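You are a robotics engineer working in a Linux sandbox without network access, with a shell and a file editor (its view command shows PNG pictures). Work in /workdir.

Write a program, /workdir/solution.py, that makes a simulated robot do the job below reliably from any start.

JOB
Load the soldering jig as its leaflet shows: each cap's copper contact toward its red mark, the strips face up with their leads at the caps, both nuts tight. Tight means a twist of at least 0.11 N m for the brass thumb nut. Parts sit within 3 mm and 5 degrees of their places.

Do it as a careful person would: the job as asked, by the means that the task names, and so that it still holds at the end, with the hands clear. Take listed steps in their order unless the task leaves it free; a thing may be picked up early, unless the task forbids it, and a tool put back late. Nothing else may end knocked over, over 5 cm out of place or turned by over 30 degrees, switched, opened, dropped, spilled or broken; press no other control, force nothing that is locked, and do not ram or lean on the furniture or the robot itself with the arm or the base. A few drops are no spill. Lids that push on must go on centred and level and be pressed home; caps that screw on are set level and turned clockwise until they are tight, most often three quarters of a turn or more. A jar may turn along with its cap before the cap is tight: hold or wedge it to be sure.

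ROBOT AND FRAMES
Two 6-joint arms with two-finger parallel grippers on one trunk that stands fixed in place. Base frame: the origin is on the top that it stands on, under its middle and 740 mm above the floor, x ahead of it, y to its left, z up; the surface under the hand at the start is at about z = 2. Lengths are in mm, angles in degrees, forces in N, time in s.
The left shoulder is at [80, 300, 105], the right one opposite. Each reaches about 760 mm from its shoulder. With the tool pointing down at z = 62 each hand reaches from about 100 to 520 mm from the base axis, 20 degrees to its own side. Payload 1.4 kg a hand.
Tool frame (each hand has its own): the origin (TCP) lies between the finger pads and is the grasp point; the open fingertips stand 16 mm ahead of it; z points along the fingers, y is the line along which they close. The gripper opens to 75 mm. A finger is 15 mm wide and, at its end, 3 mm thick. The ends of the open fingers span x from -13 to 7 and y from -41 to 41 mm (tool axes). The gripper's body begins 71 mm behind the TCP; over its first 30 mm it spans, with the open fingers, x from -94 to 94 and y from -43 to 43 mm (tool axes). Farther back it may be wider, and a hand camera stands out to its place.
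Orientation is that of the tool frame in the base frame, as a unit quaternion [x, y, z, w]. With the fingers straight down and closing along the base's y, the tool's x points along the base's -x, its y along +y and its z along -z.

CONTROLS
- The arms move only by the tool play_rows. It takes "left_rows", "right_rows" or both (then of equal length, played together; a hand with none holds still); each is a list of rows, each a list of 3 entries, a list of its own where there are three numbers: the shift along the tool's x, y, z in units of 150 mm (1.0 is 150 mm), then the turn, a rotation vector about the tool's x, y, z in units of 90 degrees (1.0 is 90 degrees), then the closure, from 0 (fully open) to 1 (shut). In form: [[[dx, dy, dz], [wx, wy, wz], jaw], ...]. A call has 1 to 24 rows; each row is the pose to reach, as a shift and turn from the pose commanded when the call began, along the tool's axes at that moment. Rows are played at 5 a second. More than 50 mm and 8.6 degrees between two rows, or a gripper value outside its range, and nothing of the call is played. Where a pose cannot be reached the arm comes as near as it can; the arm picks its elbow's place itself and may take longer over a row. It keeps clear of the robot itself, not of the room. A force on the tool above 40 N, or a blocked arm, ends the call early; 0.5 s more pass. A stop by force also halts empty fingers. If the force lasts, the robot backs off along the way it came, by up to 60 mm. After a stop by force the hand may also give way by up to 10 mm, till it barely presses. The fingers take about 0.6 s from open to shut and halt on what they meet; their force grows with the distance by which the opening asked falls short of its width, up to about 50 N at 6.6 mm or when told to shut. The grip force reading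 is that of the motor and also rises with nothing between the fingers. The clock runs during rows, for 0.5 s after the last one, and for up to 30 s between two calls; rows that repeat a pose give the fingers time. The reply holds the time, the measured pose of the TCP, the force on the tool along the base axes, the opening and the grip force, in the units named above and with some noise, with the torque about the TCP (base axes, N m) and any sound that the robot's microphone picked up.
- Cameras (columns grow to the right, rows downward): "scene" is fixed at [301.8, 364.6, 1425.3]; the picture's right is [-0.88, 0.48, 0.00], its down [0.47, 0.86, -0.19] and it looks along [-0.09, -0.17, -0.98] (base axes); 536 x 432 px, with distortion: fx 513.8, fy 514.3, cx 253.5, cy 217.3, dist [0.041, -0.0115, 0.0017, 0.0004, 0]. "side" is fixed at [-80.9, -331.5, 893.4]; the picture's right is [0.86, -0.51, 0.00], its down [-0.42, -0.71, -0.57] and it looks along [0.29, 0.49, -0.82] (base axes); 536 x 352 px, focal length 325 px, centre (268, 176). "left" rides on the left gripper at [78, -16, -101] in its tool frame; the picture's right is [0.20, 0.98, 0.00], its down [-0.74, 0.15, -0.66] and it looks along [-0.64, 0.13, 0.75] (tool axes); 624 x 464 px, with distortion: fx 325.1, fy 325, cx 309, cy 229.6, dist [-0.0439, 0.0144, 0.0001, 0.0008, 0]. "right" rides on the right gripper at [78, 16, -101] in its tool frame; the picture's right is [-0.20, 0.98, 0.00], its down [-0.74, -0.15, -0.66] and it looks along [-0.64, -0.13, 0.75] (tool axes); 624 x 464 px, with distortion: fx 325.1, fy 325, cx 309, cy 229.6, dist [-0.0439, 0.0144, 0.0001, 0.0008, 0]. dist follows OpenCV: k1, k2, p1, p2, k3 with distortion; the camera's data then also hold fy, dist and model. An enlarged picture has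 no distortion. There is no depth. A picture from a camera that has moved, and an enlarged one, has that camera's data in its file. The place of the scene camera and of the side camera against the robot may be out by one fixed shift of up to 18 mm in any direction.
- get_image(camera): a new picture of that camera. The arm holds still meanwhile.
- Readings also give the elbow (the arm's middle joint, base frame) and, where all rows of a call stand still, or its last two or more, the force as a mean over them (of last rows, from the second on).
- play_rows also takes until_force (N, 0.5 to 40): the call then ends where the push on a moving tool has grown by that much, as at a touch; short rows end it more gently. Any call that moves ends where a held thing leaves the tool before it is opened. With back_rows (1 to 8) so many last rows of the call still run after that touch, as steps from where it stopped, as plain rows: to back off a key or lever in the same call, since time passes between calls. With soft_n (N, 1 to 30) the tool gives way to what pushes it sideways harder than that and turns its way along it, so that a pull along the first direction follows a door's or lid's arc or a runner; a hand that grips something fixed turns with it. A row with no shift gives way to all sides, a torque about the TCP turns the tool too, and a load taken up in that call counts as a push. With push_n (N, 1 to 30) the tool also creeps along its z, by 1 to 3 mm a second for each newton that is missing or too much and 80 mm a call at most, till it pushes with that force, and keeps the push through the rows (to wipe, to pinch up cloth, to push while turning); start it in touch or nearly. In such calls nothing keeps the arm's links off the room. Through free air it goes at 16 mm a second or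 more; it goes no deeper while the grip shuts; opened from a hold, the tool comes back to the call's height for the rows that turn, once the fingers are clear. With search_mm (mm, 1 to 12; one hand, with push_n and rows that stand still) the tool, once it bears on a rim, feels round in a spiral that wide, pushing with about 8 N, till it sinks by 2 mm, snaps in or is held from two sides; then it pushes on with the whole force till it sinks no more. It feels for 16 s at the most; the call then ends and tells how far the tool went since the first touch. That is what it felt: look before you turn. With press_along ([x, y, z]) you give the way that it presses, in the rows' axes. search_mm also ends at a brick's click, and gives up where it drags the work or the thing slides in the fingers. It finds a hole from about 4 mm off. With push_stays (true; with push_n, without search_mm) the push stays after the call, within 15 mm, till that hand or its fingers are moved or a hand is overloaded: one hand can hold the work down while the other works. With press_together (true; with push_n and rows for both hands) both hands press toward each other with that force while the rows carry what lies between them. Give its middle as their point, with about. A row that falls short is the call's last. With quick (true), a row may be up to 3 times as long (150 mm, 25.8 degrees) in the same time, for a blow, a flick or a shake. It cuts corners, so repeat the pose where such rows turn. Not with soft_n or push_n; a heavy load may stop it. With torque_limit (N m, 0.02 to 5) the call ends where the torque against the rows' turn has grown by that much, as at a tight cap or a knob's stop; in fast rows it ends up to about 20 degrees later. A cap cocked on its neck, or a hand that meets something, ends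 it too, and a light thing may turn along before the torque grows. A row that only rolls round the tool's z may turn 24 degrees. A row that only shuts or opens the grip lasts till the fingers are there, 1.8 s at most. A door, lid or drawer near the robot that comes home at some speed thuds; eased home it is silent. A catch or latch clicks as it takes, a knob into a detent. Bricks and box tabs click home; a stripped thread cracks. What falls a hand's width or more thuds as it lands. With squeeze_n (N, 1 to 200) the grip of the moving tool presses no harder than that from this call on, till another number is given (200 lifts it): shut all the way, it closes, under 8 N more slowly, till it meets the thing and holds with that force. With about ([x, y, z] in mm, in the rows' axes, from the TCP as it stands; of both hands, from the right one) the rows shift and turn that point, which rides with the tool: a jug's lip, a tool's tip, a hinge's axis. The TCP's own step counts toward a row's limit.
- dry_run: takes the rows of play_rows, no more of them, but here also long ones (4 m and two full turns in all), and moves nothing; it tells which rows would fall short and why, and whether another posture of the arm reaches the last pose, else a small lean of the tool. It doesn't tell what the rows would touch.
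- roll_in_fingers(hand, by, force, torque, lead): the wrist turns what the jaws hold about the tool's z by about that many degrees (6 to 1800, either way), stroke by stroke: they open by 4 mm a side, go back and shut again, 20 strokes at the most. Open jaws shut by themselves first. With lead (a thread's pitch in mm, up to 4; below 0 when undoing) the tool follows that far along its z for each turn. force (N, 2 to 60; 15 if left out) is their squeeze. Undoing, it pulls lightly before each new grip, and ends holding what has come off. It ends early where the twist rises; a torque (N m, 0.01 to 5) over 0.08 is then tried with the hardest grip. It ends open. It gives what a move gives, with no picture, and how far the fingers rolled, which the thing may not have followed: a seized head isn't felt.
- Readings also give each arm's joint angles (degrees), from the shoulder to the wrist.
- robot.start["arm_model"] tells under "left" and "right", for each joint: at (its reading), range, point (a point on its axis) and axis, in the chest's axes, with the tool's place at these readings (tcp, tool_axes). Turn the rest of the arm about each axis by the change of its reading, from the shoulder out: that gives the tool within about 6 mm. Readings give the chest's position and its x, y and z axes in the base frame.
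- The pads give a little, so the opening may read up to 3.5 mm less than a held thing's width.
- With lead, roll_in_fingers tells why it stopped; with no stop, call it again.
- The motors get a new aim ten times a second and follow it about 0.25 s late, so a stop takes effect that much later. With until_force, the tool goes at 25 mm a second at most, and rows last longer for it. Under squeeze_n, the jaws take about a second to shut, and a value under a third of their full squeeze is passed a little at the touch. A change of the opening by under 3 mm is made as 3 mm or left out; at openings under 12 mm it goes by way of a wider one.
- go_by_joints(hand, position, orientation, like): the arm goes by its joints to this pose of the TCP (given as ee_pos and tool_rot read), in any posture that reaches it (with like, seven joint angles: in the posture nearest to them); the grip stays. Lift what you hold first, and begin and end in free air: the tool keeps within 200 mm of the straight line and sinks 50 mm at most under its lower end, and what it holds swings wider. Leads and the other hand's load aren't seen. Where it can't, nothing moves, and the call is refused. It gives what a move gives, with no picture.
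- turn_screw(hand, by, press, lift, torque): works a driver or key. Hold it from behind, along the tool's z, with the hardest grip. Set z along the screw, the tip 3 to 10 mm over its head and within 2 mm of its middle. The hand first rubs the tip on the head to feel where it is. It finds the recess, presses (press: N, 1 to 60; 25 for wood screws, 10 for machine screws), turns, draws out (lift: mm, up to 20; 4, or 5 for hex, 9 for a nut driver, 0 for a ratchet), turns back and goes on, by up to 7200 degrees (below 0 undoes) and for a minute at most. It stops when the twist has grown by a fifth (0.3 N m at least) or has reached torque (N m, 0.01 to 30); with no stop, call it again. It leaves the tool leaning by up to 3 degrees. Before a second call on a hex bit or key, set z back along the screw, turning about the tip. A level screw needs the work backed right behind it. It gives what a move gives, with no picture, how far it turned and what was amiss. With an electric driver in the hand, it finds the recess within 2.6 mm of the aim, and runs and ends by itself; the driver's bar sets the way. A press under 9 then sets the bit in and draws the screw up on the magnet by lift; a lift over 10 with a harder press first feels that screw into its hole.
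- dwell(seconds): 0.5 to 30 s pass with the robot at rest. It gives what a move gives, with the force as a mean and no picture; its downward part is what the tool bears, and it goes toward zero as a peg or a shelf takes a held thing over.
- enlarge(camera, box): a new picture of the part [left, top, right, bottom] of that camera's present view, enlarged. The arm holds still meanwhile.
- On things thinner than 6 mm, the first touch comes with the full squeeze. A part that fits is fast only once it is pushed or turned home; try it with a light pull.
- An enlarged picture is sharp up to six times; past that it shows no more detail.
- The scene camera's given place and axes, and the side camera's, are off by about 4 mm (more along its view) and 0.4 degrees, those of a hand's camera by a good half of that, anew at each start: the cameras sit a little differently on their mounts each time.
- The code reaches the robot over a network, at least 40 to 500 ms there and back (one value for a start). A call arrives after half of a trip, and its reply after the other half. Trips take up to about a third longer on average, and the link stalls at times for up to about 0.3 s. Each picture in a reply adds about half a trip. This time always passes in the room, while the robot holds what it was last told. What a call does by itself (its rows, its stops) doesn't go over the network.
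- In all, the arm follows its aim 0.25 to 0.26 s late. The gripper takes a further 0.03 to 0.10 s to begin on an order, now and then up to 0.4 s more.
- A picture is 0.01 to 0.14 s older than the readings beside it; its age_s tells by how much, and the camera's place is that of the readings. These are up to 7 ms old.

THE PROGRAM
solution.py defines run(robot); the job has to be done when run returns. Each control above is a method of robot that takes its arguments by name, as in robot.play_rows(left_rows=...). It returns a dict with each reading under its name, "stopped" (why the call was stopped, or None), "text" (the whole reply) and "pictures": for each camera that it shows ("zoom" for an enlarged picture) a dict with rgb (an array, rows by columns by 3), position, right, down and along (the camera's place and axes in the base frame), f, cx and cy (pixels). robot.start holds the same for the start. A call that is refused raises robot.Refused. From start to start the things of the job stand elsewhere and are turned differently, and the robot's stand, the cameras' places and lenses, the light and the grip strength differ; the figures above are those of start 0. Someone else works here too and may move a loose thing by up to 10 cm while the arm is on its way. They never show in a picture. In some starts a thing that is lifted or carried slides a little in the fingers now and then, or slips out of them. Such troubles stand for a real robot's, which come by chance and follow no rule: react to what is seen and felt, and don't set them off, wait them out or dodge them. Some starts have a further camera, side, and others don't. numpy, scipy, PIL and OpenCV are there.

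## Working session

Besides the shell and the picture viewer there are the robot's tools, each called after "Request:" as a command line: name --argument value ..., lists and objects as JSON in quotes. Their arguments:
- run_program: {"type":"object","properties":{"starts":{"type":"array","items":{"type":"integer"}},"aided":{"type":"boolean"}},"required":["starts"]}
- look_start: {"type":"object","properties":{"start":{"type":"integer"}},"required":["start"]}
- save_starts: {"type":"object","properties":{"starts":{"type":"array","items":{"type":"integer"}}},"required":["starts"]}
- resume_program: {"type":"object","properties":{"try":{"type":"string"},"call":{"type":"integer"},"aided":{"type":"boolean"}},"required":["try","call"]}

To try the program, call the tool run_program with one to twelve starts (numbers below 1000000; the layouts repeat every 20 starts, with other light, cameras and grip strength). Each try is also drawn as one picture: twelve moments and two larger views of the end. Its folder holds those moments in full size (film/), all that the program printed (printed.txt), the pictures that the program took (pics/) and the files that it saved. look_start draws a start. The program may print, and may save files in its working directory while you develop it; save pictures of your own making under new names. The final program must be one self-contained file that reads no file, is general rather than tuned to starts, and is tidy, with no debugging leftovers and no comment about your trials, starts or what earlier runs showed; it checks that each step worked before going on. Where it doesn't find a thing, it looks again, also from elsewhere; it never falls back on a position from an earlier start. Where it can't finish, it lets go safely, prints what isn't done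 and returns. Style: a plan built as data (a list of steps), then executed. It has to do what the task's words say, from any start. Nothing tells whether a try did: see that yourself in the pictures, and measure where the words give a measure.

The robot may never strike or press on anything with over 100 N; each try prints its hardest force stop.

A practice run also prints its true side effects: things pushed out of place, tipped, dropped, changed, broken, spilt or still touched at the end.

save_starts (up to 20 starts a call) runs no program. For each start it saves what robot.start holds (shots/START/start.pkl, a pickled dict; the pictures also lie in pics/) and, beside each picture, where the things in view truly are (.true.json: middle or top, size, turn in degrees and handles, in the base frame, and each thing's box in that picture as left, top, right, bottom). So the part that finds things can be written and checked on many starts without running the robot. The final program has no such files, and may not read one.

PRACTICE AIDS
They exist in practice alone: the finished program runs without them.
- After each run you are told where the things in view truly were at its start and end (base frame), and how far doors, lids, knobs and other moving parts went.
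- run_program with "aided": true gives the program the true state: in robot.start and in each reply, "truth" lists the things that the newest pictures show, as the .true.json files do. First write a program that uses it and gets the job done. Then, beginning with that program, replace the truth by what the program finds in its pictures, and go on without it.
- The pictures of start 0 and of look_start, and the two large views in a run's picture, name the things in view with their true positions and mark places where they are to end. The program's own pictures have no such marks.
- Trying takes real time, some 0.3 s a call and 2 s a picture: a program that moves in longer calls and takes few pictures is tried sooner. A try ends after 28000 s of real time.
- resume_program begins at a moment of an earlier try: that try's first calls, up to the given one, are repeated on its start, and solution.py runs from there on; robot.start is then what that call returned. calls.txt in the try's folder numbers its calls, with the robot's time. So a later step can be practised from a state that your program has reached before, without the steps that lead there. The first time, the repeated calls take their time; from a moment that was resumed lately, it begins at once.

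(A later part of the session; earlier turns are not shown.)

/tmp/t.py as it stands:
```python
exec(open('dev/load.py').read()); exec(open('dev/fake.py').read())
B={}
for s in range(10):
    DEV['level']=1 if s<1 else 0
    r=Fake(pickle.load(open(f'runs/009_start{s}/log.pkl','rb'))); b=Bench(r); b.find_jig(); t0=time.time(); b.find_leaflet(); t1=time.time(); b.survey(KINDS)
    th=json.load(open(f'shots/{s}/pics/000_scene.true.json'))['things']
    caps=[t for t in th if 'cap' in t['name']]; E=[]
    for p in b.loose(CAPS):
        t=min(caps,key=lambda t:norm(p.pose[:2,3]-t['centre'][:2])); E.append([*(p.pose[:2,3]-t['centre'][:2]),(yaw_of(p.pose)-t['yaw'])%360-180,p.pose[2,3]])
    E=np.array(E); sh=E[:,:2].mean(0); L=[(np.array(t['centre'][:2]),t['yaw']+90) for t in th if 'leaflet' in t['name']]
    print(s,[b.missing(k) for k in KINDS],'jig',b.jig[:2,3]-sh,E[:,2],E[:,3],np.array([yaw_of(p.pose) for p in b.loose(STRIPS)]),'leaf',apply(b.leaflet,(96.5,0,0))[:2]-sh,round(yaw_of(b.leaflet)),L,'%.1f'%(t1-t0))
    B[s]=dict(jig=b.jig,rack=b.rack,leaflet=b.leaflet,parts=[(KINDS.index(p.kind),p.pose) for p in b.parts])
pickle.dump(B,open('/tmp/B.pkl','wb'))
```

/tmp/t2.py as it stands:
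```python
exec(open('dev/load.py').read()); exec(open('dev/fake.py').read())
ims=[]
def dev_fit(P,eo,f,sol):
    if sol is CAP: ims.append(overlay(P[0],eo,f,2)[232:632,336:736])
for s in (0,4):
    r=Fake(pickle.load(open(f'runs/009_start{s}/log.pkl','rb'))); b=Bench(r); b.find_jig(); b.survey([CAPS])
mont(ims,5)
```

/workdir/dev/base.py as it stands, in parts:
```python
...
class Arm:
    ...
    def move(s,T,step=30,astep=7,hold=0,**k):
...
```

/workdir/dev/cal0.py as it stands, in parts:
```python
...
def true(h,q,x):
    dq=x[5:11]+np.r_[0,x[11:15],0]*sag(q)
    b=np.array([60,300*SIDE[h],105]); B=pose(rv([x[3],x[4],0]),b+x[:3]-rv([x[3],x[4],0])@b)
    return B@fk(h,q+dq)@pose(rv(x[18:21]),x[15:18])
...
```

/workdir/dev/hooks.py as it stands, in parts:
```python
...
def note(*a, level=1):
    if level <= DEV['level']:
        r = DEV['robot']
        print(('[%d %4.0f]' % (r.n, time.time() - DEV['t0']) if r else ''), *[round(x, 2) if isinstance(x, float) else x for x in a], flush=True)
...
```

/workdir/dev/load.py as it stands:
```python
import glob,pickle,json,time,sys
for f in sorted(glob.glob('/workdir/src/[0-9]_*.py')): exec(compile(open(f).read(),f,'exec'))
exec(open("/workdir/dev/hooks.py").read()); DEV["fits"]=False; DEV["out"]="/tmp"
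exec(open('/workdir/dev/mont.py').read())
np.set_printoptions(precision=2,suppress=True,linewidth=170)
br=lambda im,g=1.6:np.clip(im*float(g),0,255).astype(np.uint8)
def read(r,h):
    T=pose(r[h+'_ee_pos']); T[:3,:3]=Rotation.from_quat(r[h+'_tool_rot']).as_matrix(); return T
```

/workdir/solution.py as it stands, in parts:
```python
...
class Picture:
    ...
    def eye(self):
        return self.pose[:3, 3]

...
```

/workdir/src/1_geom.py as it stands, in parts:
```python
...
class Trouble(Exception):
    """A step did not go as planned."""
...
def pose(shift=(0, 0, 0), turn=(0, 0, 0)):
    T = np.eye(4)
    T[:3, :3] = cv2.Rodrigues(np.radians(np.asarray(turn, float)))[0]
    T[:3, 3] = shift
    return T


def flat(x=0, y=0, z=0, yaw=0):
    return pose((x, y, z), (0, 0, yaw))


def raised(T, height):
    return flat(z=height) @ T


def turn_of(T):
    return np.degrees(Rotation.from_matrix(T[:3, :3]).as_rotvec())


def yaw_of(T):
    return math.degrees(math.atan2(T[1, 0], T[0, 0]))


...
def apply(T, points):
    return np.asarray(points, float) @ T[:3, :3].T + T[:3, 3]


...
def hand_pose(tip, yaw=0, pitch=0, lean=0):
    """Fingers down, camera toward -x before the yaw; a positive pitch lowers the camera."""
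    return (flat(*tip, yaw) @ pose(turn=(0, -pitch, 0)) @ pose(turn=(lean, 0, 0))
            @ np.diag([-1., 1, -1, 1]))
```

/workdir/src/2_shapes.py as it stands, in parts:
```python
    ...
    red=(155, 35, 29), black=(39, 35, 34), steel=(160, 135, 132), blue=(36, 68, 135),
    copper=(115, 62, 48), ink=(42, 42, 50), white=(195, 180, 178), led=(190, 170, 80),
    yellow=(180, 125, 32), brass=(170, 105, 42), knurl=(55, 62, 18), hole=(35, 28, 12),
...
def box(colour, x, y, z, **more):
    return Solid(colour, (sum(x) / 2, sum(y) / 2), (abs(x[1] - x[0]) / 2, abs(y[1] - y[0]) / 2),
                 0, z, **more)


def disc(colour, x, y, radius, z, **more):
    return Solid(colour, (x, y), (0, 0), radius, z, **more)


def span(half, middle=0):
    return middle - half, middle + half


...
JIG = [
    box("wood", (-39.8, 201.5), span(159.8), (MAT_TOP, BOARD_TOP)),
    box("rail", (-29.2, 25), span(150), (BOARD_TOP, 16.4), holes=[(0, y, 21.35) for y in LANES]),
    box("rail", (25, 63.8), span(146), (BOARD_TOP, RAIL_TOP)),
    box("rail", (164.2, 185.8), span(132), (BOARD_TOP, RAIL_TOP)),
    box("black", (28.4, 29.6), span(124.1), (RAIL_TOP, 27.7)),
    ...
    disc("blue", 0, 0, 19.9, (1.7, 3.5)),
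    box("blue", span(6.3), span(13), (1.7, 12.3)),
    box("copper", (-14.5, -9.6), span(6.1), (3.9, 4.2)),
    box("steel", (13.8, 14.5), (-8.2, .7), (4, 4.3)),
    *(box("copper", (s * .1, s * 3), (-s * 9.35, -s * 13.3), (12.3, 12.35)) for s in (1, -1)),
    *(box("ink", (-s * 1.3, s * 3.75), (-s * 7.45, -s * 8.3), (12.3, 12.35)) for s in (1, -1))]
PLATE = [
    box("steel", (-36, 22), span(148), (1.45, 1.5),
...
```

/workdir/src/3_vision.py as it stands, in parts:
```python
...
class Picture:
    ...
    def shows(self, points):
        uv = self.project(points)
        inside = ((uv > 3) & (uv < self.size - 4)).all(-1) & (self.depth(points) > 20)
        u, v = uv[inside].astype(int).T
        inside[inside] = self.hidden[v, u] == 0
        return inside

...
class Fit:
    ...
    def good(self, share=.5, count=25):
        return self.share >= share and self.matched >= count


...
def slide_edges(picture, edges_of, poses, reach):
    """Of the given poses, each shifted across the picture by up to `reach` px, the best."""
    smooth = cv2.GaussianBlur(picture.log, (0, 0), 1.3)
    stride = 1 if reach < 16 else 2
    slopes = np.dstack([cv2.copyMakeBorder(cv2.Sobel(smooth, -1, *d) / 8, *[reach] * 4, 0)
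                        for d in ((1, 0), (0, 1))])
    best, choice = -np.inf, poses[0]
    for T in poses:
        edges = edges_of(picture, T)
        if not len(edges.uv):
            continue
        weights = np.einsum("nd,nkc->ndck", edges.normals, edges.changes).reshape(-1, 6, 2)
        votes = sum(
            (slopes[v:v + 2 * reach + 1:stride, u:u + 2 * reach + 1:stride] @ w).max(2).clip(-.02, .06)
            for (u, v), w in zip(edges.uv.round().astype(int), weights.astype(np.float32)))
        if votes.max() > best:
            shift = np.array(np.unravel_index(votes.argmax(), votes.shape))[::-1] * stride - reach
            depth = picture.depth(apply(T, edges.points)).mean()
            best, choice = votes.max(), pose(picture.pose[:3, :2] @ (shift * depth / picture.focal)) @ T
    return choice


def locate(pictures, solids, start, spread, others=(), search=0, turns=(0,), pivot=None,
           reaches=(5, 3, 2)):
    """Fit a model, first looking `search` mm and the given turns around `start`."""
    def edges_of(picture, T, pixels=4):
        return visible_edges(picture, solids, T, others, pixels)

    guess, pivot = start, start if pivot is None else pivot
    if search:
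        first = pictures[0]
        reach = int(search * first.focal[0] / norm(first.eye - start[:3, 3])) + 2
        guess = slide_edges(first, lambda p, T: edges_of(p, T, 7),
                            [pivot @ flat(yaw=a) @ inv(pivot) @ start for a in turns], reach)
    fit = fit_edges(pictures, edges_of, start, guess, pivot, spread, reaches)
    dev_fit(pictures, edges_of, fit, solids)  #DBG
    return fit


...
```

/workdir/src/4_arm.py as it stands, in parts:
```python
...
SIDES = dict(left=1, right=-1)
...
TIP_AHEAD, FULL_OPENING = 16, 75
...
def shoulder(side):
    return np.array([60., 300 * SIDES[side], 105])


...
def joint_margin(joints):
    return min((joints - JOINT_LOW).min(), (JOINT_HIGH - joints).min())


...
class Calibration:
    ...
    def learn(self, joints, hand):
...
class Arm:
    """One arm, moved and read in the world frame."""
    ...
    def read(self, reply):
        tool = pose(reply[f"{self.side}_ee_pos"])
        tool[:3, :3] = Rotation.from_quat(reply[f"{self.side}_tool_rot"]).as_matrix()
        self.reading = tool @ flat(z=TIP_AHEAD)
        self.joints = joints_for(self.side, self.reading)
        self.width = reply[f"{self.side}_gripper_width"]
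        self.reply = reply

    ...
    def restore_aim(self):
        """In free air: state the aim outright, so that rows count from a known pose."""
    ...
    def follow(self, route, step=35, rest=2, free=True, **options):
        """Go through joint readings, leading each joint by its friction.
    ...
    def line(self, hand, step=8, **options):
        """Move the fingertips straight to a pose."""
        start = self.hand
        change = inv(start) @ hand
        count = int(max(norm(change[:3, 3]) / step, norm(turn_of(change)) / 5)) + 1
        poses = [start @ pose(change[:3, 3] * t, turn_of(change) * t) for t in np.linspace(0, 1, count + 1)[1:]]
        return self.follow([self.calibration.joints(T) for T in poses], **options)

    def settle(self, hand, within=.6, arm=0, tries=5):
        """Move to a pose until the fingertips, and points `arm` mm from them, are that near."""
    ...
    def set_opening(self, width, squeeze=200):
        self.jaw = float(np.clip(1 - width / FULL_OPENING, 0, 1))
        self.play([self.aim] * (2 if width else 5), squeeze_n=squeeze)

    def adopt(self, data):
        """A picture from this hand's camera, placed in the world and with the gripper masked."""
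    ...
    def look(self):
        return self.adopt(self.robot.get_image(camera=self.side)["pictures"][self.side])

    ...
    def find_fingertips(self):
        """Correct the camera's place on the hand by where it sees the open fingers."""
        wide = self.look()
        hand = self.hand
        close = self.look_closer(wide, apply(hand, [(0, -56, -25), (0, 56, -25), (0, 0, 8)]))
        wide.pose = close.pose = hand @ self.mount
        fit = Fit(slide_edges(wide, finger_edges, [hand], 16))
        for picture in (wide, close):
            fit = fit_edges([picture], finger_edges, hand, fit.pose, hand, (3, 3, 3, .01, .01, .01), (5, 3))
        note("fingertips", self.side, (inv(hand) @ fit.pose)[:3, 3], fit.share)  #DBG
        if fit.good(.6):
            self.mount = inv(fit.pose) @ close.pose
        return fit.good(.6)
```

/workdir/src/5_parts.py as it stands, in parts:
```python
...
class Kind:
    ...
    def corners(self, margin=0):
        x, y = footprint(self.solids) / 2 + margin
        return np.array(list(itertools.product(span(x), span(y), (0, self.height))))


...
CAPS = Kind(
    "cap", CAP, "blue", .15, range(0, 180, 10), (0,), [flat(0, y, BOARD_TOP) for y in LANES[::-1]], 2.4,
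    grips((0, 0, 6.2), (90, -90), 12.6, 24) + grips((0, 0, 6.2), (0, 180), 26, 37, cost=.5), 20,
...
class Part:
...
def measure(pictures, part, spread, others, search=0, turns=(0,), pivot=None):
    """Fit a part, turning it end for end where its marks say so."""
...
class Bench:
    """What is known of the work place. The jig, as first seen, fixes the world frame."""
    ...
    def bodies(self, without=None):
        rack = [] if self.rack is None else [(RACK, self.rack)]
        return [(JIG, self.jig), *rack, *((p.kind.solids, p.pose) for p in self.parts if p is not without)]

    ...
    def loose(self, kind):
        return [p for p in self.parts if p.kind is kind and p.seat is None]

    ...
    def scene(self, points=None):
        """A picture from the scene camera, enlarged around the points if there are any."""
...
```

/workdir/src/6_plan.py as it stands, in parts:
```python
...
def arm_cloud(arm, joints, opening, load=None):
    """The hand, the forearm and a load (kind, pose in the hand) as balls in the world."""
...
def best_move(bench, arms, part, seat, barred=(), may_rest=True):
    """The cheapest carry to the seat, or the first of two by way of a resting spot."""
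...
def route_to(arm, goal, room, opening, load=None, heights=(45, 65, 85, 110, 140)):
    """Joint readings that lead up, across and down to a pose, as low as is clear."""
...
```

View /tmp/a.png

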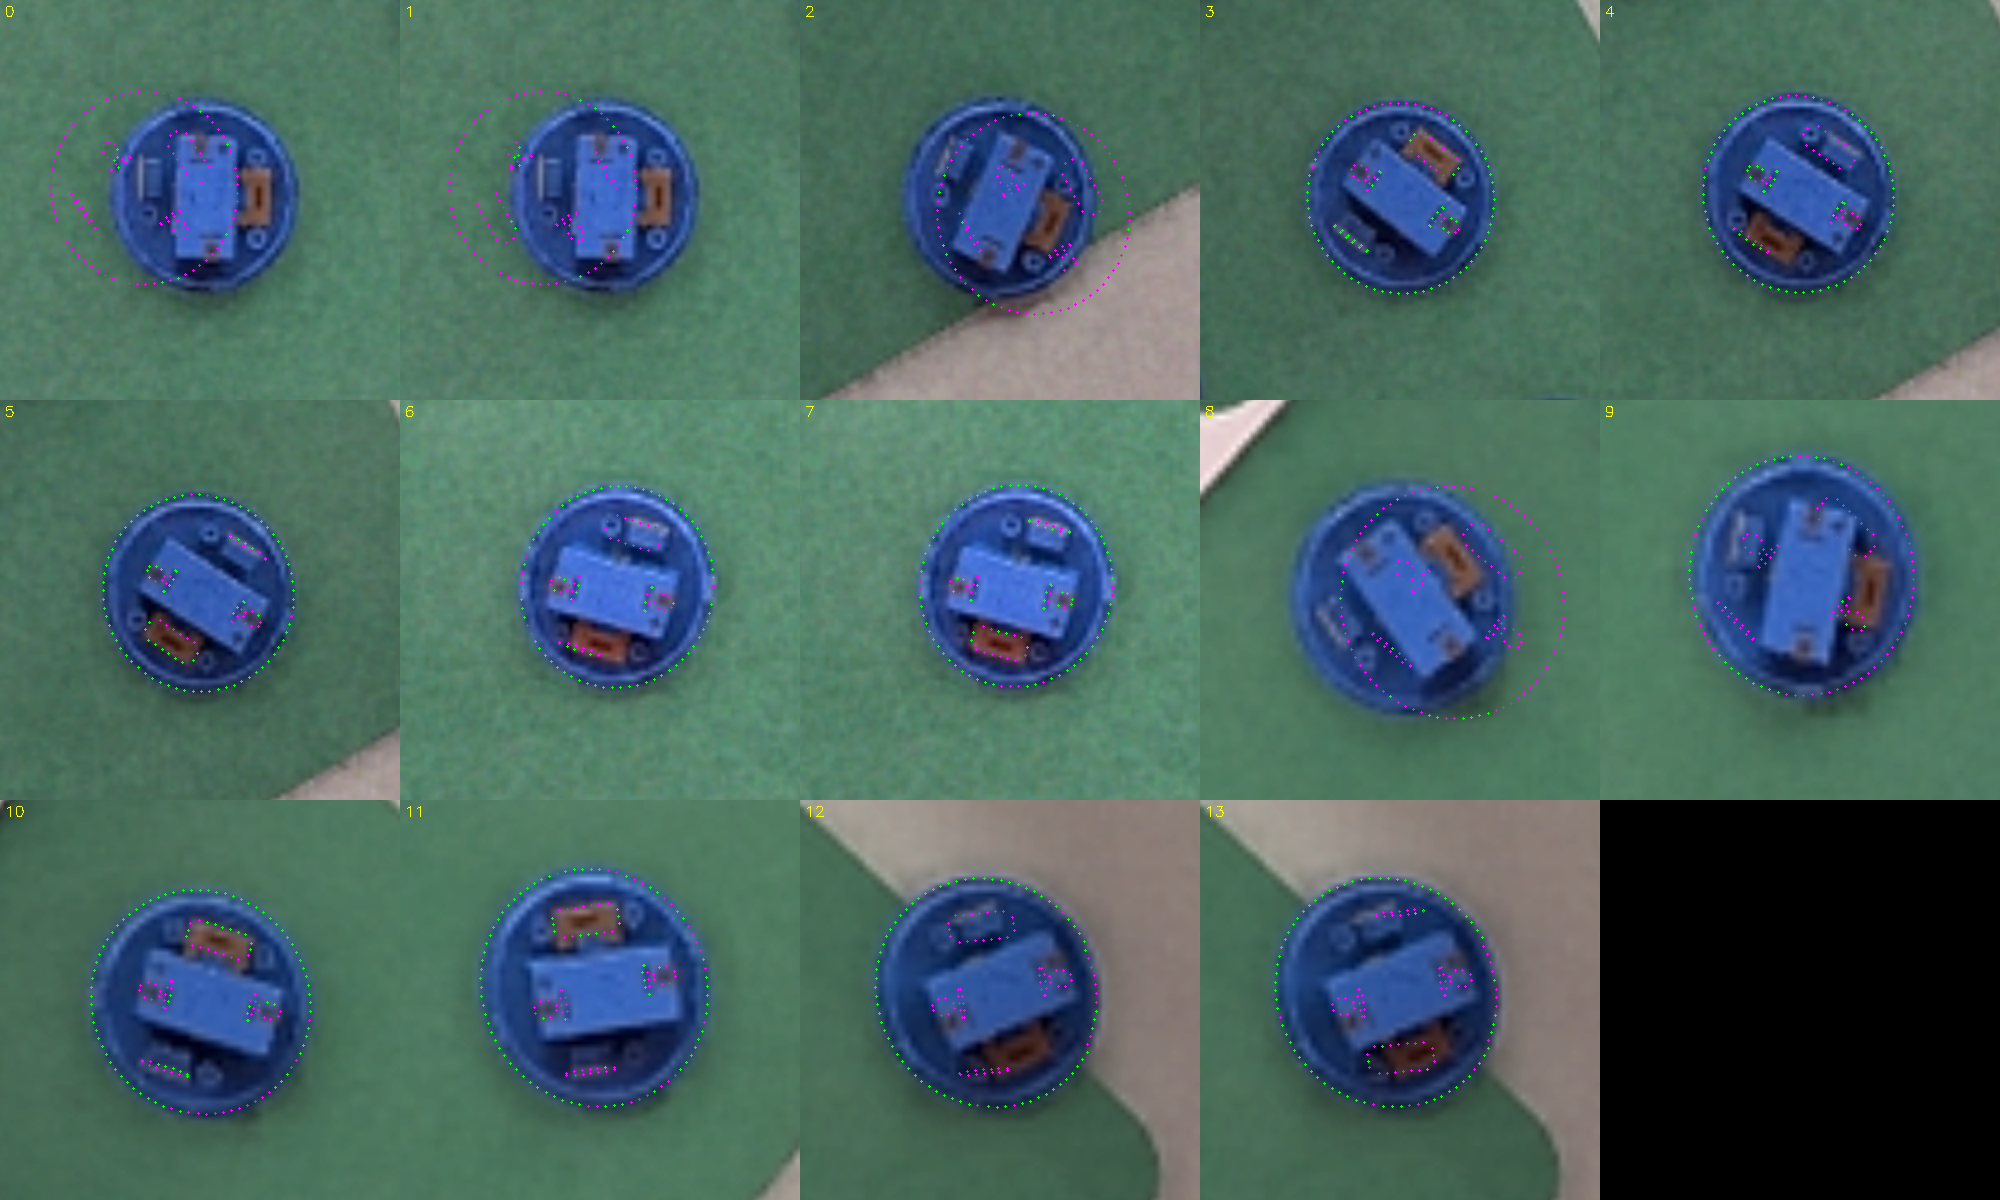

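```bash
cd /workdir; python3 - <<'E'
def sub(f,*pairs):
    s=open('/workdir/src/'+f).read()
    for a,b in zip(pairs[::2],pairs[1::2]):
        assert a in s,a
        s=s.replace(a,b)
    open('/workdir/src/'+f,'w').write(s)
open('/workdir/dev/sub.py','w').write('''def sub(f,*pairs):
    s=open('/workdir/src/'+f).read()
    for a,b in zip(pairs[::2],pairs[1::2]):
        assert a in s,a
        s=s.replace(a,b)
    open('/workdir/src/'+f,'w').write(s)
''')
sub('3_vision.py','''"""Of the given poses, each shifted across the picture by up to `reach` px, the best."""''','''"""The best of the given poses, and the same shifted by up to `reach` px to fit the picture."""''',
"best, choice = -np.inf, poses[0]","best, choice = -np.inf, (poses[0], poses[0])",
"best, choice = votes.max(), pose(picture.pose[:3, :2] @ (shift * depth / picture.focal)) @ T","best, choice = votes.max(), (T, pose(picture.pose[:3, :2] @ (shift * depth / picture.focal)) @ T)",
'''    guess, pivot = start, start if pivot is None else pivot
    if search:''','''    guess, pivot = start, start if pivot is None else pivot
    if search:''',
'''        guess = slide_edges(first, lambda p, T: edges_of(p, T, 7),
                            [pivot''','''        start, guess = slide_edges(first, lambda p, T: edges_of(p, T, 7),
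                                   [pivot''')
sub('4_arm.py',"[hand], 16))","[hand], 16)[1])")
sub('2_shapes.py','''    box("blue", span(6.3), span(13), (1.7, 12.3)),
''','''    box("navy", span(6.3), span(13), (1.7, 12.25), sharp=False),
    box("blue", span(6.3), span(13), (12.25, 12.3)),
    disc("navy", 0, 0, 17.8, (3.5, 3.55), sharp=False),
''','''    *(box("copper", (s * .1, s * 3), (-s * 9.35, -s * 13.3), (12.3, 12.35)) for s in (1, -1)),
    *(box("ink", (-s * 1.3, s * 3.75), (-s * 7.45, -s * 8.3), (12.3, 12.35)) for s in (1, -1))]
''','''    *(box("copper", (s * .1, s * 3), (-s * 9.35, -s * 13.3), (12.3, 12.35)) for s in (1, -1))]
''','ink=(42, 42, 50)','navy=(22, 44, 92)')
sub('5_parts.py','"blue", .15, range(0, 180, 10)','"blue", .15, range(0, 360, 10)')
E
python3 /tmp/t.py; python3 /tmp/t2.py >/dev/null
```

```text
 jig [218.51 146.01  11.43] [0.2  0.1  0.03] 0.72
 leaflet [245. -72.] 4.03 0.83
   spotted cap 0.35 0.8 [ 73.86 311.53   2.43] -29.61
   spotted cap 0.35 0.69 [ -5.18 304.99   2.33] 23.42
   spotted cap 0.35 0.77 [ -4.33 378.47   2.46] -149.0
   spotted cap 0.34 0.72 [ 90.15 406.83   2.38] -51.91
   spotted cap 0.34 0.77 [297.43 311.73   2.55] -132.73
   spotted keeper plate 0.63 0.96 [144.89 213.25   2.04] 87.14
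   spotted strip 0.84 0.91 [  67.98 -253.92   24.67] 0.05
   spotted strip 0.83 0.91 [  68.09 -316.07   24.67] -0.01
   spotted strip 0.82 0.91 [  68.07 -347.22   24.6 ] -0.06
   spotted strip 0.81 0.91 [  68.07 -285.01   24.67] 0.07
   spotted strip 0.77 0.9 [  68.01 -378.32   24.63] -0.05
   spotted pressure bar 0.32 0.78 [ -47.55 -175.28    1.91] 1.63
   spotted nut 0.7 0.98 [ 225.02 -323.14    1.95] 5.51
   spotted nut 0.7 0.8 [ 162.78 -181.83    1.94] 1.35
0 [0, 0, 0, 0, 0] jig [205.62 139.84] [ 0.39 -0.58  2.    1.09  0.27] [2.43 2.33 2.46 2.38 2.55] [ 0.05 -0.01 -0.06  0.07 -0.05] leaf [546.92  74.77] 4 [(array([546.,  74.]), 4.0)] 0.4
1 [0, 0, 0, 0, 0] jig [259.94 -11.1 ] [-0.06  1.61  1.65 -1.05  0.36] [2.18 2.42 2.34 2.4  2.41] [0.75 0.76 0.78 0.74 0.71] leaf [643.26   5.8 ] 1 [] 0.4
2 [0, 0, 0, 0, 0] jig [256.23 189.87] [ 1.65  0.11 -0.07 -0.04 -0.64] [2.22 2.04 2.23 2.32 1.7 ] [0.17 0.22 0.14 0.19 0.18] leaf [636.81 160.14] -2 [] 0.3
3 [0, 0, 0, 0, 0] jig [255.66 139.05] [ 0.34 -0.08  1.08  0.15 -0.2 ] [2.17 2.15 2.17 2.11 2.  ] [0.05 0.09 0.09 0.07 0.1 ] leaf [636.16 139.65] 0 [] 0.4
4 [0, 0, 0, 0, 0] jig [205.15 140.11] [ 0.61  1.73  0.23 -0.59  2.41] [2.57 2.6  2.48 2.53 2.3 ] [-0.09 -0.06 -0.14 -0.11 -0.12] leaf [585.65 139.73] 0 [(array([584., 140.]), 0.0)] 0.4
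5 [0, 0, 0, 0, 0] jig [255.2   -9.96] [1.01 0.9  0.21 1.21 0.5 ] [2.41 2.39 2.22 2.29 1.84] [0.07 0.05 0.23 0.08 0.06] leaf [635.7  -10.06] 0 [] 0.4
6 [0, 0, 0, 0, 0] jig [255.48 190.17] [ 0.03  0.61 -0.56  0.02  0.91] [2.34 2.56 2.34 2.14 2.12] [0.02 0.02 0.02 0.04 0.02] leaf [638.98 202.31] 0 [(array([634., 204.]), 1.0)] 0.4
7 [0, 0, 0, 0, 0] jig [254.88 -10.24] [-0.44 -0.83  0.05 -0.1   0.18] [2.4  2.48 2.52 2.39 2.43] [ 0.05 -0.01  0.    0.06 -0.02] leaf [632.4   21.54] 0 [] 0.4
8 [0, 0, 0, 1, 0] jig [204.35 139.32] [-0.2   0.91  1.53  0.71  0.19] [2.48 2.48 2.42 2.23 2.24] [-0.01 -0.01 -0.03 -0.01  0.01] leaf [581.85 127.13] 0 [(array([579., 128.]), 1.0)] 0.4
9 [0, 0, 1, 0, 0] jig [253.87 139.77] [-0.37  0.2  -0.3  -0.52 -0.76] [2.02 2.24 2.37 2.29 2.12] [-0.17 -0.21  0.07 -0.22] leaf [634.32 122.58] 0 [] 0.4
```

View /tmp/a.png

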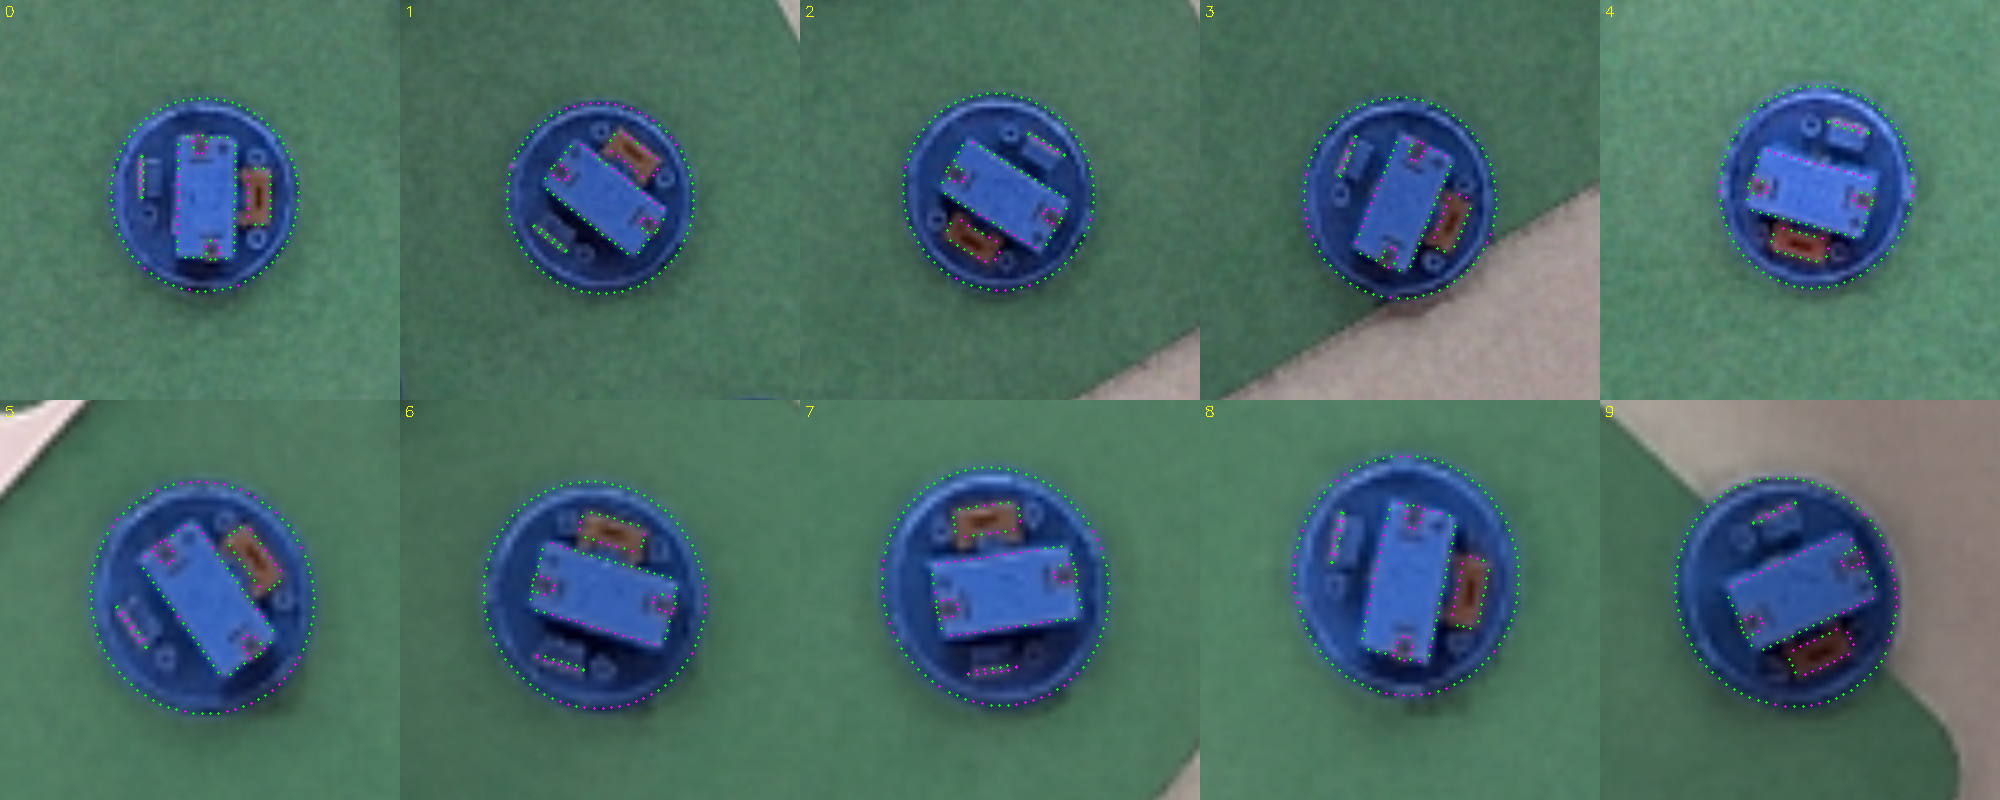

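```bash
cd /workdir; cat > src/7_skills.py <<'E'
# ------------------------------------------------------------------------------ skills

HAND_SPREAD = (3, 3, 3, .6, .6, .6)         # of a calibrated hand about its expected pose
LYING_SPREAD = (10, 10, 1.5, .5, .5, 10)    # of a part that lies on something
HELD_SPREAD = (4, .4, 2, 1, 4, 1)           # of a part in the fingers, in the hand's axes


class Worker:
    """The two arms at the bench. One works at a time while the other is parked."""

    def __init__(self, robot):
        self.robot, self.bench = robot, Bench(robot)
        self.arms = [Arm(robot, side) for side in SIDES]
        self.parked = set()

    # ---- getting about

    def park_pose(self, arm, azimuth):
        return hand_pose(apply(flat(*shoulder(arm.side)[:2], 0, azimuth), (200, 0, 130)), azimuth)

    def park(self, arm):
        if arm in self.parked:
            return
        arm.calibration.local = np.eye(4)
        arm.restore_aim()
        azimuth = float(np.clip(arm.joints[0], -45, 45))
        drawn_in, home = (self.park_pose(arm, a) for a in (azimuth, 105 * SIDES[arm.side]))
        route = [arm.calibration.joints(drawn_in)]
        if self.bench.leaflet is not None:
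            route = route_to(arm, drawn_in, self.bench.room(), round(arm.width))
        if not arm.follow(route + [arm.calibration.joints(home)], rest=0):
            raise Trouble(f"the {arm.side} arm was stopped on its way back")
        self.parked.add(arm)

    def travel(self, arm, hand, part=None, hold=None, **options):
        for other in self.arms:
            if other is not arm:
                self.park(other)
        self.parked.discard(arm)
        arm.calibration.local = np.eye(4)
        arm.restore_aim()
        load = None if part is None else (part.kind, hold)
        if not arm.follow(route_to(arm, hand, self.bench.room(part), round(arm.width), load, **options)):
            raise Trouble(f"the {arm.side} arm was stopped on its way")

    # ---- calibrating

    def sight_jig(self, arm, picture, held=None, doubt=1):
        """Correct the hand's pose, and with it the picture's, by where the jig shows."""
        hand, jig = arm.hand, self.bench.jig
        fit = locate([picture], JIG, jig, np.multiply(HAND_SPREAD, doubt), self.bench.bodies()[1:],
                     search=5 * doubt, turns=range(-doubt + 1, doubt, 2), pivot=hand,
                     reaches=(10, 6, 4, 2) if doubt > 1 else (4, 2, 2))
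        if not fit.good(.55, 150):
            note("    jig not seen", fit.share, fit.matched)  #DBG
            return False
        arm.calibration.learn(arm.joints, jig @ inv(fit.pose) @ hand)
        note("    jig seen", arm.hand[:3, 3] - hand[:3, 3], turn_of(arm.hand @ inv(hand)), fit.share, fit.matched, level=1 + (doubt == 1))  #DBG
        picture.pose = arm.hand @ arm.mount
        return True

    def jig_views(self, arm):
        """Safe hand poses from which the camera sees much of the jig."""
        jig, room, views = self.bench.jig, self.bench.room(), []
        marks = apply(jig, [(x, y, 20) for x in (-20, 45, 175) for y in range(-130, 131, 26)])
        picture = arm.adopt(self.robot.start["pictures"][arm.side])
        for x, y, yaw, pitch in itertools.product((-60, 20, 100), range(-260, 261, 65), range(-150, 181, 30), (-15, 15)):
            hand = jig @ hand_pose((x, y, 115), yaw, pitch)
            joints, picture.pose = arm.calibration.joints(hand), hand @ arm.mount
            if (joint_margin(joints) > 5 and picture.shows(marks).mean() > .45
                    and room.gap(arm_cloud(arm, joints, FULL_OPENING)) > 30):
                views.append((joints, hand))
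        return views

    def calibrate(self, arm):
        views, used = self.jig_views(arm), []
        weights = np.array([2, 1, 1, 1, 1, .6])
        while views and len(used) < 9 and len(arm.calibration.sightings) < 5:
            middle = np.mean([q for q, _ in views], 0)
            joints, hand = views.pop(int(np.argmax([
                min((norm((q - u) * weights) for u in used), default=-norm((q - middle) * weights))
                for q, _ in views])))
            used.append(joints)
            self.travel(arm, hand, heights=(115, 140))
            self.sight_jig(arm, arm.look(), doubt=(9, 5, 3, 3, 3)[len(arm.calibration.sightings)])
        if len(arm.calibration.sightings) < 3:
            raise Trouble(f"the {arm.side} camera could not make out the jig")

    # ---- taking

    def look_at(self, arm, part, search):
        """Measure a lying part with the hand's camera."""
        picture = arm.look()
        fit = measure([picture], part, LYING_SPREAD, self.bench.bodies(part), search, (-6, 0, 6) if search > 8 else (0,))
        note("    looked", part.kind.name, fit.pose[:3, 3] - part.pose[:3, 3], turn_of(inv(part.pose) @ fit.pose), fit.share, fit.matched)  #DBG
        if not fit.good():
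            raise Trouble(f"the {part.kind.name} is not where it was")
        return fit.pose

    def fetch(self, part, move):
        """Take a part and return its pose in the hand."""
        arm, grip, kind = move.arm, move.grip, part.kind
        clear = kind.height - grip.hand[2, 3]
        part.pose = part.pose @ flat(yaw=move.turn)
        arm.set_opening(FULL_OPENING)
        self.travel(arm, raised(part.pose @ grip.hand, clear + 25))
        for search, height in ((20, clear + 5), (4, 0)):
            seen = self.look_at(arm, part, search)
            part.pose = flat(*seen[:3, 3], yaw_of(part.pose if kind is NUTS else seen))
            if height:
                arm.settle(raised(part.pose @ grip.hand, height), 1.5)
        grasp = part.pose @ grip.hand
        arm.set_opening(grip.opening)
        arm.settle(raised(grasp, clear + 2.5))
        arm.line(grasp, step=4, free=False)
        note("    at grasp", (inv(grasp) @ arm.hand)[:3, 3], turn_of(inv(grasp) @ arm.hand), arm.reply[f"{arm.side}_contact_force"])  #DBG
        if arm.hand[2, 3] > grasp[2, 3] + 3:
            raise Trouble(f"the fingers met something beside the {kind.name}")
        arm.settle(grasp, .8, tries=2)
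        arm.set_opening(0, kind.squeeze)
        hold = inv(arm.hand) @ part.pose
        note("    gripped", arm.width, arm.reply[f"{arm.side}_finger_force"], (inv(grasp) @ arm.hand)[:3, 3], turn_of(inv(grasp) @ arm.hand))  #DBG
        hold[1, 3] = inv(grip.hand)[1, 3]
        if abs(arm.width - grip.width + 1) > 3:
            raise Trouble(f"the fingers missed the {kind.name}")
        arm.line(raised(arm.hand, 15), step=5)
        return hold

    # ---- placing

    def look_held(self, arm, part, hold):
        """Measure the hand against the jig, and the part in the hand."""
        picture = arm.look()
        part.pose = arm.hand @ hold
        self.sight_jig(arm, picture)
        hand = arm.hand
        part.pose = hand @ hold
        pictures = [picture]
        if part.kind.reach > 50:
            pictures.append(self.bench.scene(apply(part.pose, part.kind.corners(10))))
        fit = measure(pictures, part, HELD_SPREAD, self.bench.bodies(part), 4, pivot=hand)
        note("    held", (inv(hand) @ fit.pose @ inv(hold))[:3, 3], turn_of(inv(hand) @ fit.pose @ inv(hold)), fit.share, fit.matched)  #DBG
        if not fit.good(.35):
            raise Trouble(f"the {part.kind.name} is not in the fingers as it was taken")
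        part.pose = fit.pose
        return inv(hand) @ fit.pose

    def deliver(self, part, move, hold):
        arm, kind, goal = move.arm, part.kind, move.goal
        entry = kind.entry if move.final else 0

        def miss(tag):  #DBG
            T = inv(goal) @ arm.hand @ hold  #DBG
            note("    " + tag, T[:3, 3], turn_of(T), arm.reply[f"{arm.side}_contact_force"])  #DBG

        self.travel(arm, raised(goal, entry + 16) @ inv(hold), part, hold)
        hold = self.look_held(arm, part, hold)
        arm.settle(raised(goal, entry + 3) @ inv(hold), 1, kind.reach)
        hold = self.look_held(arm, part, hold)
        arm.settle(raised(goal, entry + 1.5) @ inv(hold), .5, kind.reach)
        miss("above")  #DBG
        arm.line(raised(goal, -1.5) @ inv(hold), step=2, free=False)
        miss("pressed")  #DBG
        hold = self.look_held(arm, part, hold)
        miss("seen")  #DBG
        return hold

    def let_go(self, part, move):
        arm = move.arm
        arm.set_opening(move.grip.opening)
        arm.line(raised(arm.hand, part.kind.height - move.grip.hand[2, 3] + 12), step=6)
        arm.set_opening(FULL_OPENING)
        picture = arm.look()
        self.sight_jig(arm, picture)
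        fit = measure([picture], part, (3, 3, 2, 2, 2, 4), self.bench.bodies(part), 5)
        note("    left", (inv(move.goal) @ fit.pose)[:3, 3], turn_of(inv(move.goal) @ fit.pose), fit.share)  #DBG
        part.pose = fit.pose


E
cat > /tmp/t.py <<'E'
exec(open('dev/load.py').read())
class R: pass
def bench_of(s):
    r=R(); r.start=pickle.load(open(f'shots/{s}/start.pkl','rb')); w=Worker(r); b=w.bench
    th={}
    for f in glob.glob(f'shots/{s}/pics/*.true.json'):
        for t in json.load(open(f))['things']: th[(t['name'],tuple(t['centre']))]=t
    th=list(th.values()); st=[t['centre'] for t in th if 'strip' in t['name']]
    b.jig=flat(st[0][0]-53.5,max(c[1] for c in st)+254); b.rack=b.jig@flat(68,-316); b.leaflet=b.jig@flat(280,0)
    for t in th:
        n,c,y=t['name'],t['centre'],t['yaw']
        if 'switch cap' in n: b.parts.append(Part(CAPS,flat(*c[:2],2,y+180)))
        if 'strip' in n: b.parts.append(Part(STRIPS,flat(c[0]+14.5,c[1],24,0)))
        if 'plate' in n: b.parts.append(Part(PLATES,flat(*c[:2],2,y+90)@flat(7,0)))
        if 'bar' in n: b.parts.append(Part(BARS,flat(*c[:2],2,y+90)))
        if 'nut' in n: b.parts.append(Part(NUTS,flat(*c[:2],2,0)))
        if 'jig leaflet' in n: b.leaflet=flat(*c[:2],0,y+90)@flat(-96.5)
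    return w
if __name__=='__main__':
  for s in map(int,sys.argv[1:]):
    w=bench_of(s); b=w.bench; o=[]; t0=time.time()
    for k in KINDS:
        for i in range(len(k.seats)):
            for leg in range(3):
                L=b.loose(k)
                if not L: break
                ms=[(best_move(b,w.arms,p,i,may_rest=False),p) for p in L]; m,p=min(ms,key=lambda x:x[0].cost)
                if m.cost>DETOUR_COST: m,p=min(((best_move(b,w.arms,p,i),p) for p in L),key=lambda x:x[0].cost)
                pitch=90-np.degrees(np.arccos(m.grip.hand[2,0])); g=''
                if np.isfinite(m.cost):
                    a=m.arm; a.joints=a.calibration.joints(raised(p.pose@flat(yaw=m.turn)@m.grip.hand,15))
                    try: route_to(a,raised(m.goal@m.grip.hand,k.entry+16),b.room(p),round(m.grip.width),(k,inv(m.grip.hand)))
                    except Trouble: g='NOWAY'
                o.append('%s%s%.0f/p%d%s%s'%(k.name.split()[-1][0],m.arm.side[0].upper(),m.cost,round(-pitch),'' if m.final else '>',g)); p.pose=m.goal
                if m.final: p.seat=i; break
    print(s,b.jig[:2,3],[len(w.jig_views(a)) for a in w.arms],*o,'%.0fs'%(time.time()-t0),flush=True)
E
cp /tmp/t.py dev/plantest.py; export OPENBLAS_NUM_THREADS=1; (python3 dev/plantest.py 0 1 2 3 4 5 6 7 8 9 > /tmp/o1 2>&1 &  python3 dev/plantest.py 10 11 12 13 14 15 16 17 18 19 > /tmp/o2 2>&1; wait); cat /tmp/o1 /tmp/o2
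```

```text
0 [205.5 140. ] [73, 43] cL0/p0 cL0/p0 cL0/p0 cL0/p0 cL2/p0 pL0/p0 sL2/p15 sL3/p15 sR4/p15 sR2/p15 sR0/p0 bL0/p0 nL1/p0 nR1/p0 6s
1 [255.5 -10. ] [80, 81] cL2/p0 cL0/p0 cL0/p0 cL0/p0 cL0/p0 pL0/p0 sR2/p15 sR2/p0 sR0/p0 sR0/p0 sR0/p0 bR2/p0 nR9/p0> nL1/p0 nR2/p0 13s
2 [255.5 190. ] [94, 40] cL0/p0 cL0/p0 cL0/p0 cL0/p0 cLinf/p0 pL0/p0 sL1/p0 sL2/p15 sL3/p15 sL6/p30 sR2/p15 bR6/p30 nR7/p0> nL0/p0 nR10/p15> nL0/p0 19s
3 [255.5 140. ] [89, 53] cL0/p0 cL0/p0 cL0/p0 cL0/p0 cL2/p15 pL0/p0 sL2/p15 sL6/p30 sR6/p30 sR2/p15 sR2/p0 bL2/p15 nR7/p0> nL0/p0 nR12/p-30> nR0/p0 18s
4 [205.5 140. ] [77, 43] cL0/p0 cL0/p0 cL0/p0 cL0/p0 cL0/p0 pL0/p0 sL2/p15 sL3/p15 sR4/p15 sR2/p15 sR0/p0 bL0/p0 nR7/p0> nL0/p0 nR0/p0 15s
5 [256.5 -10. ] [79, 81] cL2/p0 cL0/p0 cL0/p0 cL0/p0 cL0/p0 pL0/p0 sR2/p15 sR2/p0 sR0/p0 sR0/p0 sR0/p0 bR0/p0 nR9/p0> nL1/p0 nR14/p30> nR0/p0 18s
6 [255.5 190. ] [92, 40] cL0/p0 cL0/p0 cL0/p0 cL0/p0 cL5/p15 pL0/p0 sL1/p0 sL2/p15 sL3/p15 sL6/p30 sR2/p15 bL0/p0 nL2/p0 nR1/p0 6s
7 [255.5 -10. ] [78, 79] cL2/p0 cL0/p0 cL0/p0 cL0/p0 cL0/p0 pL0/p0 sR2/p15 sR2/p0 sR0/p0 sR0/p0 sR0/p0 bR2/p0 nR13/p15> nL1/p0 nLinf/p0 17s
8 [205.5 140. ] [75, 43] cL0/p0 cL0/p0 cL0/p0 cL0/p0 cL8/p30 pL0/p0 sL2/p15 sL3/p15 sR4/p15 sR2/p15 sR0/p0 bL0/p0 nR7/p0> nL0/p0 nR14/p30> nL0/p0 21s
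9 [255.5 140. ] [91, 53] cL0/p0 cL0/p0 cL0/p0 cL0/p0 cL1/p0 pL0/p0 sL2/p15 sL6/p30 sR6/p30 sR2/p15 sR2/p0 bL2/p15 nR7/p0> nL0/p0 nR1/p0 14s
10 [255.5  90. ] [92, 67] cL0/p0 cL0/p0 cL0/p0 cL2/p-15 cL0/p0 pL0/p0 sR7/p0> sL0/p0 sR6/p30 sR2/p15 sR2/p0 sR0/p0 bL7/p15 nR7/p0> nL0/p0 nR1/p0 15s
11 [255.5 -10. ] [83, 81] cL2/p0 cL0/p0 cL1/p0 cL3/p15 cL5/p-15 pL0/p0 sR2/p15 sR2/p0 sR0/p0 sR0/p0 sR0/p0 bR0/p0 nR9/p0> nL1/p0 nR0/p0 13s
12 [255.5  90. ] [90, 67] cL0/p0 cL0/p0 cL0/p0 cL0/p0 cL0/p0 pL0/p0 sR7/p0> sL0/p0 sR6/p30 sR2/p15 sR2/p0 sR0/p0 bL2/p15 nR7/p0> nL0/p0 nR10/p-15> nR0/p0 19s
13 [205.5 140. ] [75, 43] cL0/p0 cL0/p0 cL0/p0 cL0/p0 cL4/p15 pL0/p0 sL2/p15 sL3/p15 sR4/p15 sR2/p15 sR0/p0 bL2/p15 nL1/p0 nR0/p0 6s
14 [255.5  40. ] [89, 78] cL0/p0 cL0/p0 cL0/p0 cL2/p-15 cL12/p30> cL0/p0 pL0/p0 sR7/p0> sL0/p0 sR2/p15 sR2/p0 sR0/p0 sR0/p0 bR1/p0 nR9/p0> nL1/p0 nR12/p-30> nR0/p0 22s
15 [255.5 140. ] [92, 53] cL0/p0 cL0/p0 cL0/p0 cL0/p0 cL1/p0 pL0/p0 sL2/p15 sL6/p30 sR6/p30 sR2/p15 sR2/p0 bL2/p15 nR7/p0> nL0/p0 nR13/p-30> nR0/p0 18s
16 [255.5  90. ] [95, 67] cL0/p0 cL0/p0 cL0/p0 cL0/p0 cL0/p0 pL0/p0 sR7/p0> sL0/p0 sR6/p30 sR2/p15 sR2/p0 sR0/p0 bR2/p15 nR7/p0> nL0/p0 nR10/p-15> nR0/p0 19s
17 [255.5  90. ] [93, 67] cL0/p0 cL0/p0 cL0/p0 cL0/p0 cL2/p0 pL0/p0 sR7/p0> sL0/p0 sR6/p30 sR2/p15 sR2/p0 sR0/p0 bLinf/p0 nR7/p0> nL0/p0 nR0/p0 16s
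18 [255.5 -10. ] [82, 81] cL2/p0 cL0/p0 cL0/p0 cL2/p15 cL3/p0 pL0/p0 sR2/p15 sR2/p0 sR0/p0 sR0/p0 sR0/p0 bR0/p0 nR9/p0> nL1/p0 nR0/p0 14s
19 [256.5  40. ] [89, 78] cL0/p0 cL0/p0 cL0/p0 cL0/p0 pL0/p0 sR7/p0> sL0/p0 sR2/p15 sR2/p0 sR0/p0 sR0/p0 bR1/p0 nR9/p0> nL1/p0 nR0/p0 15s
```

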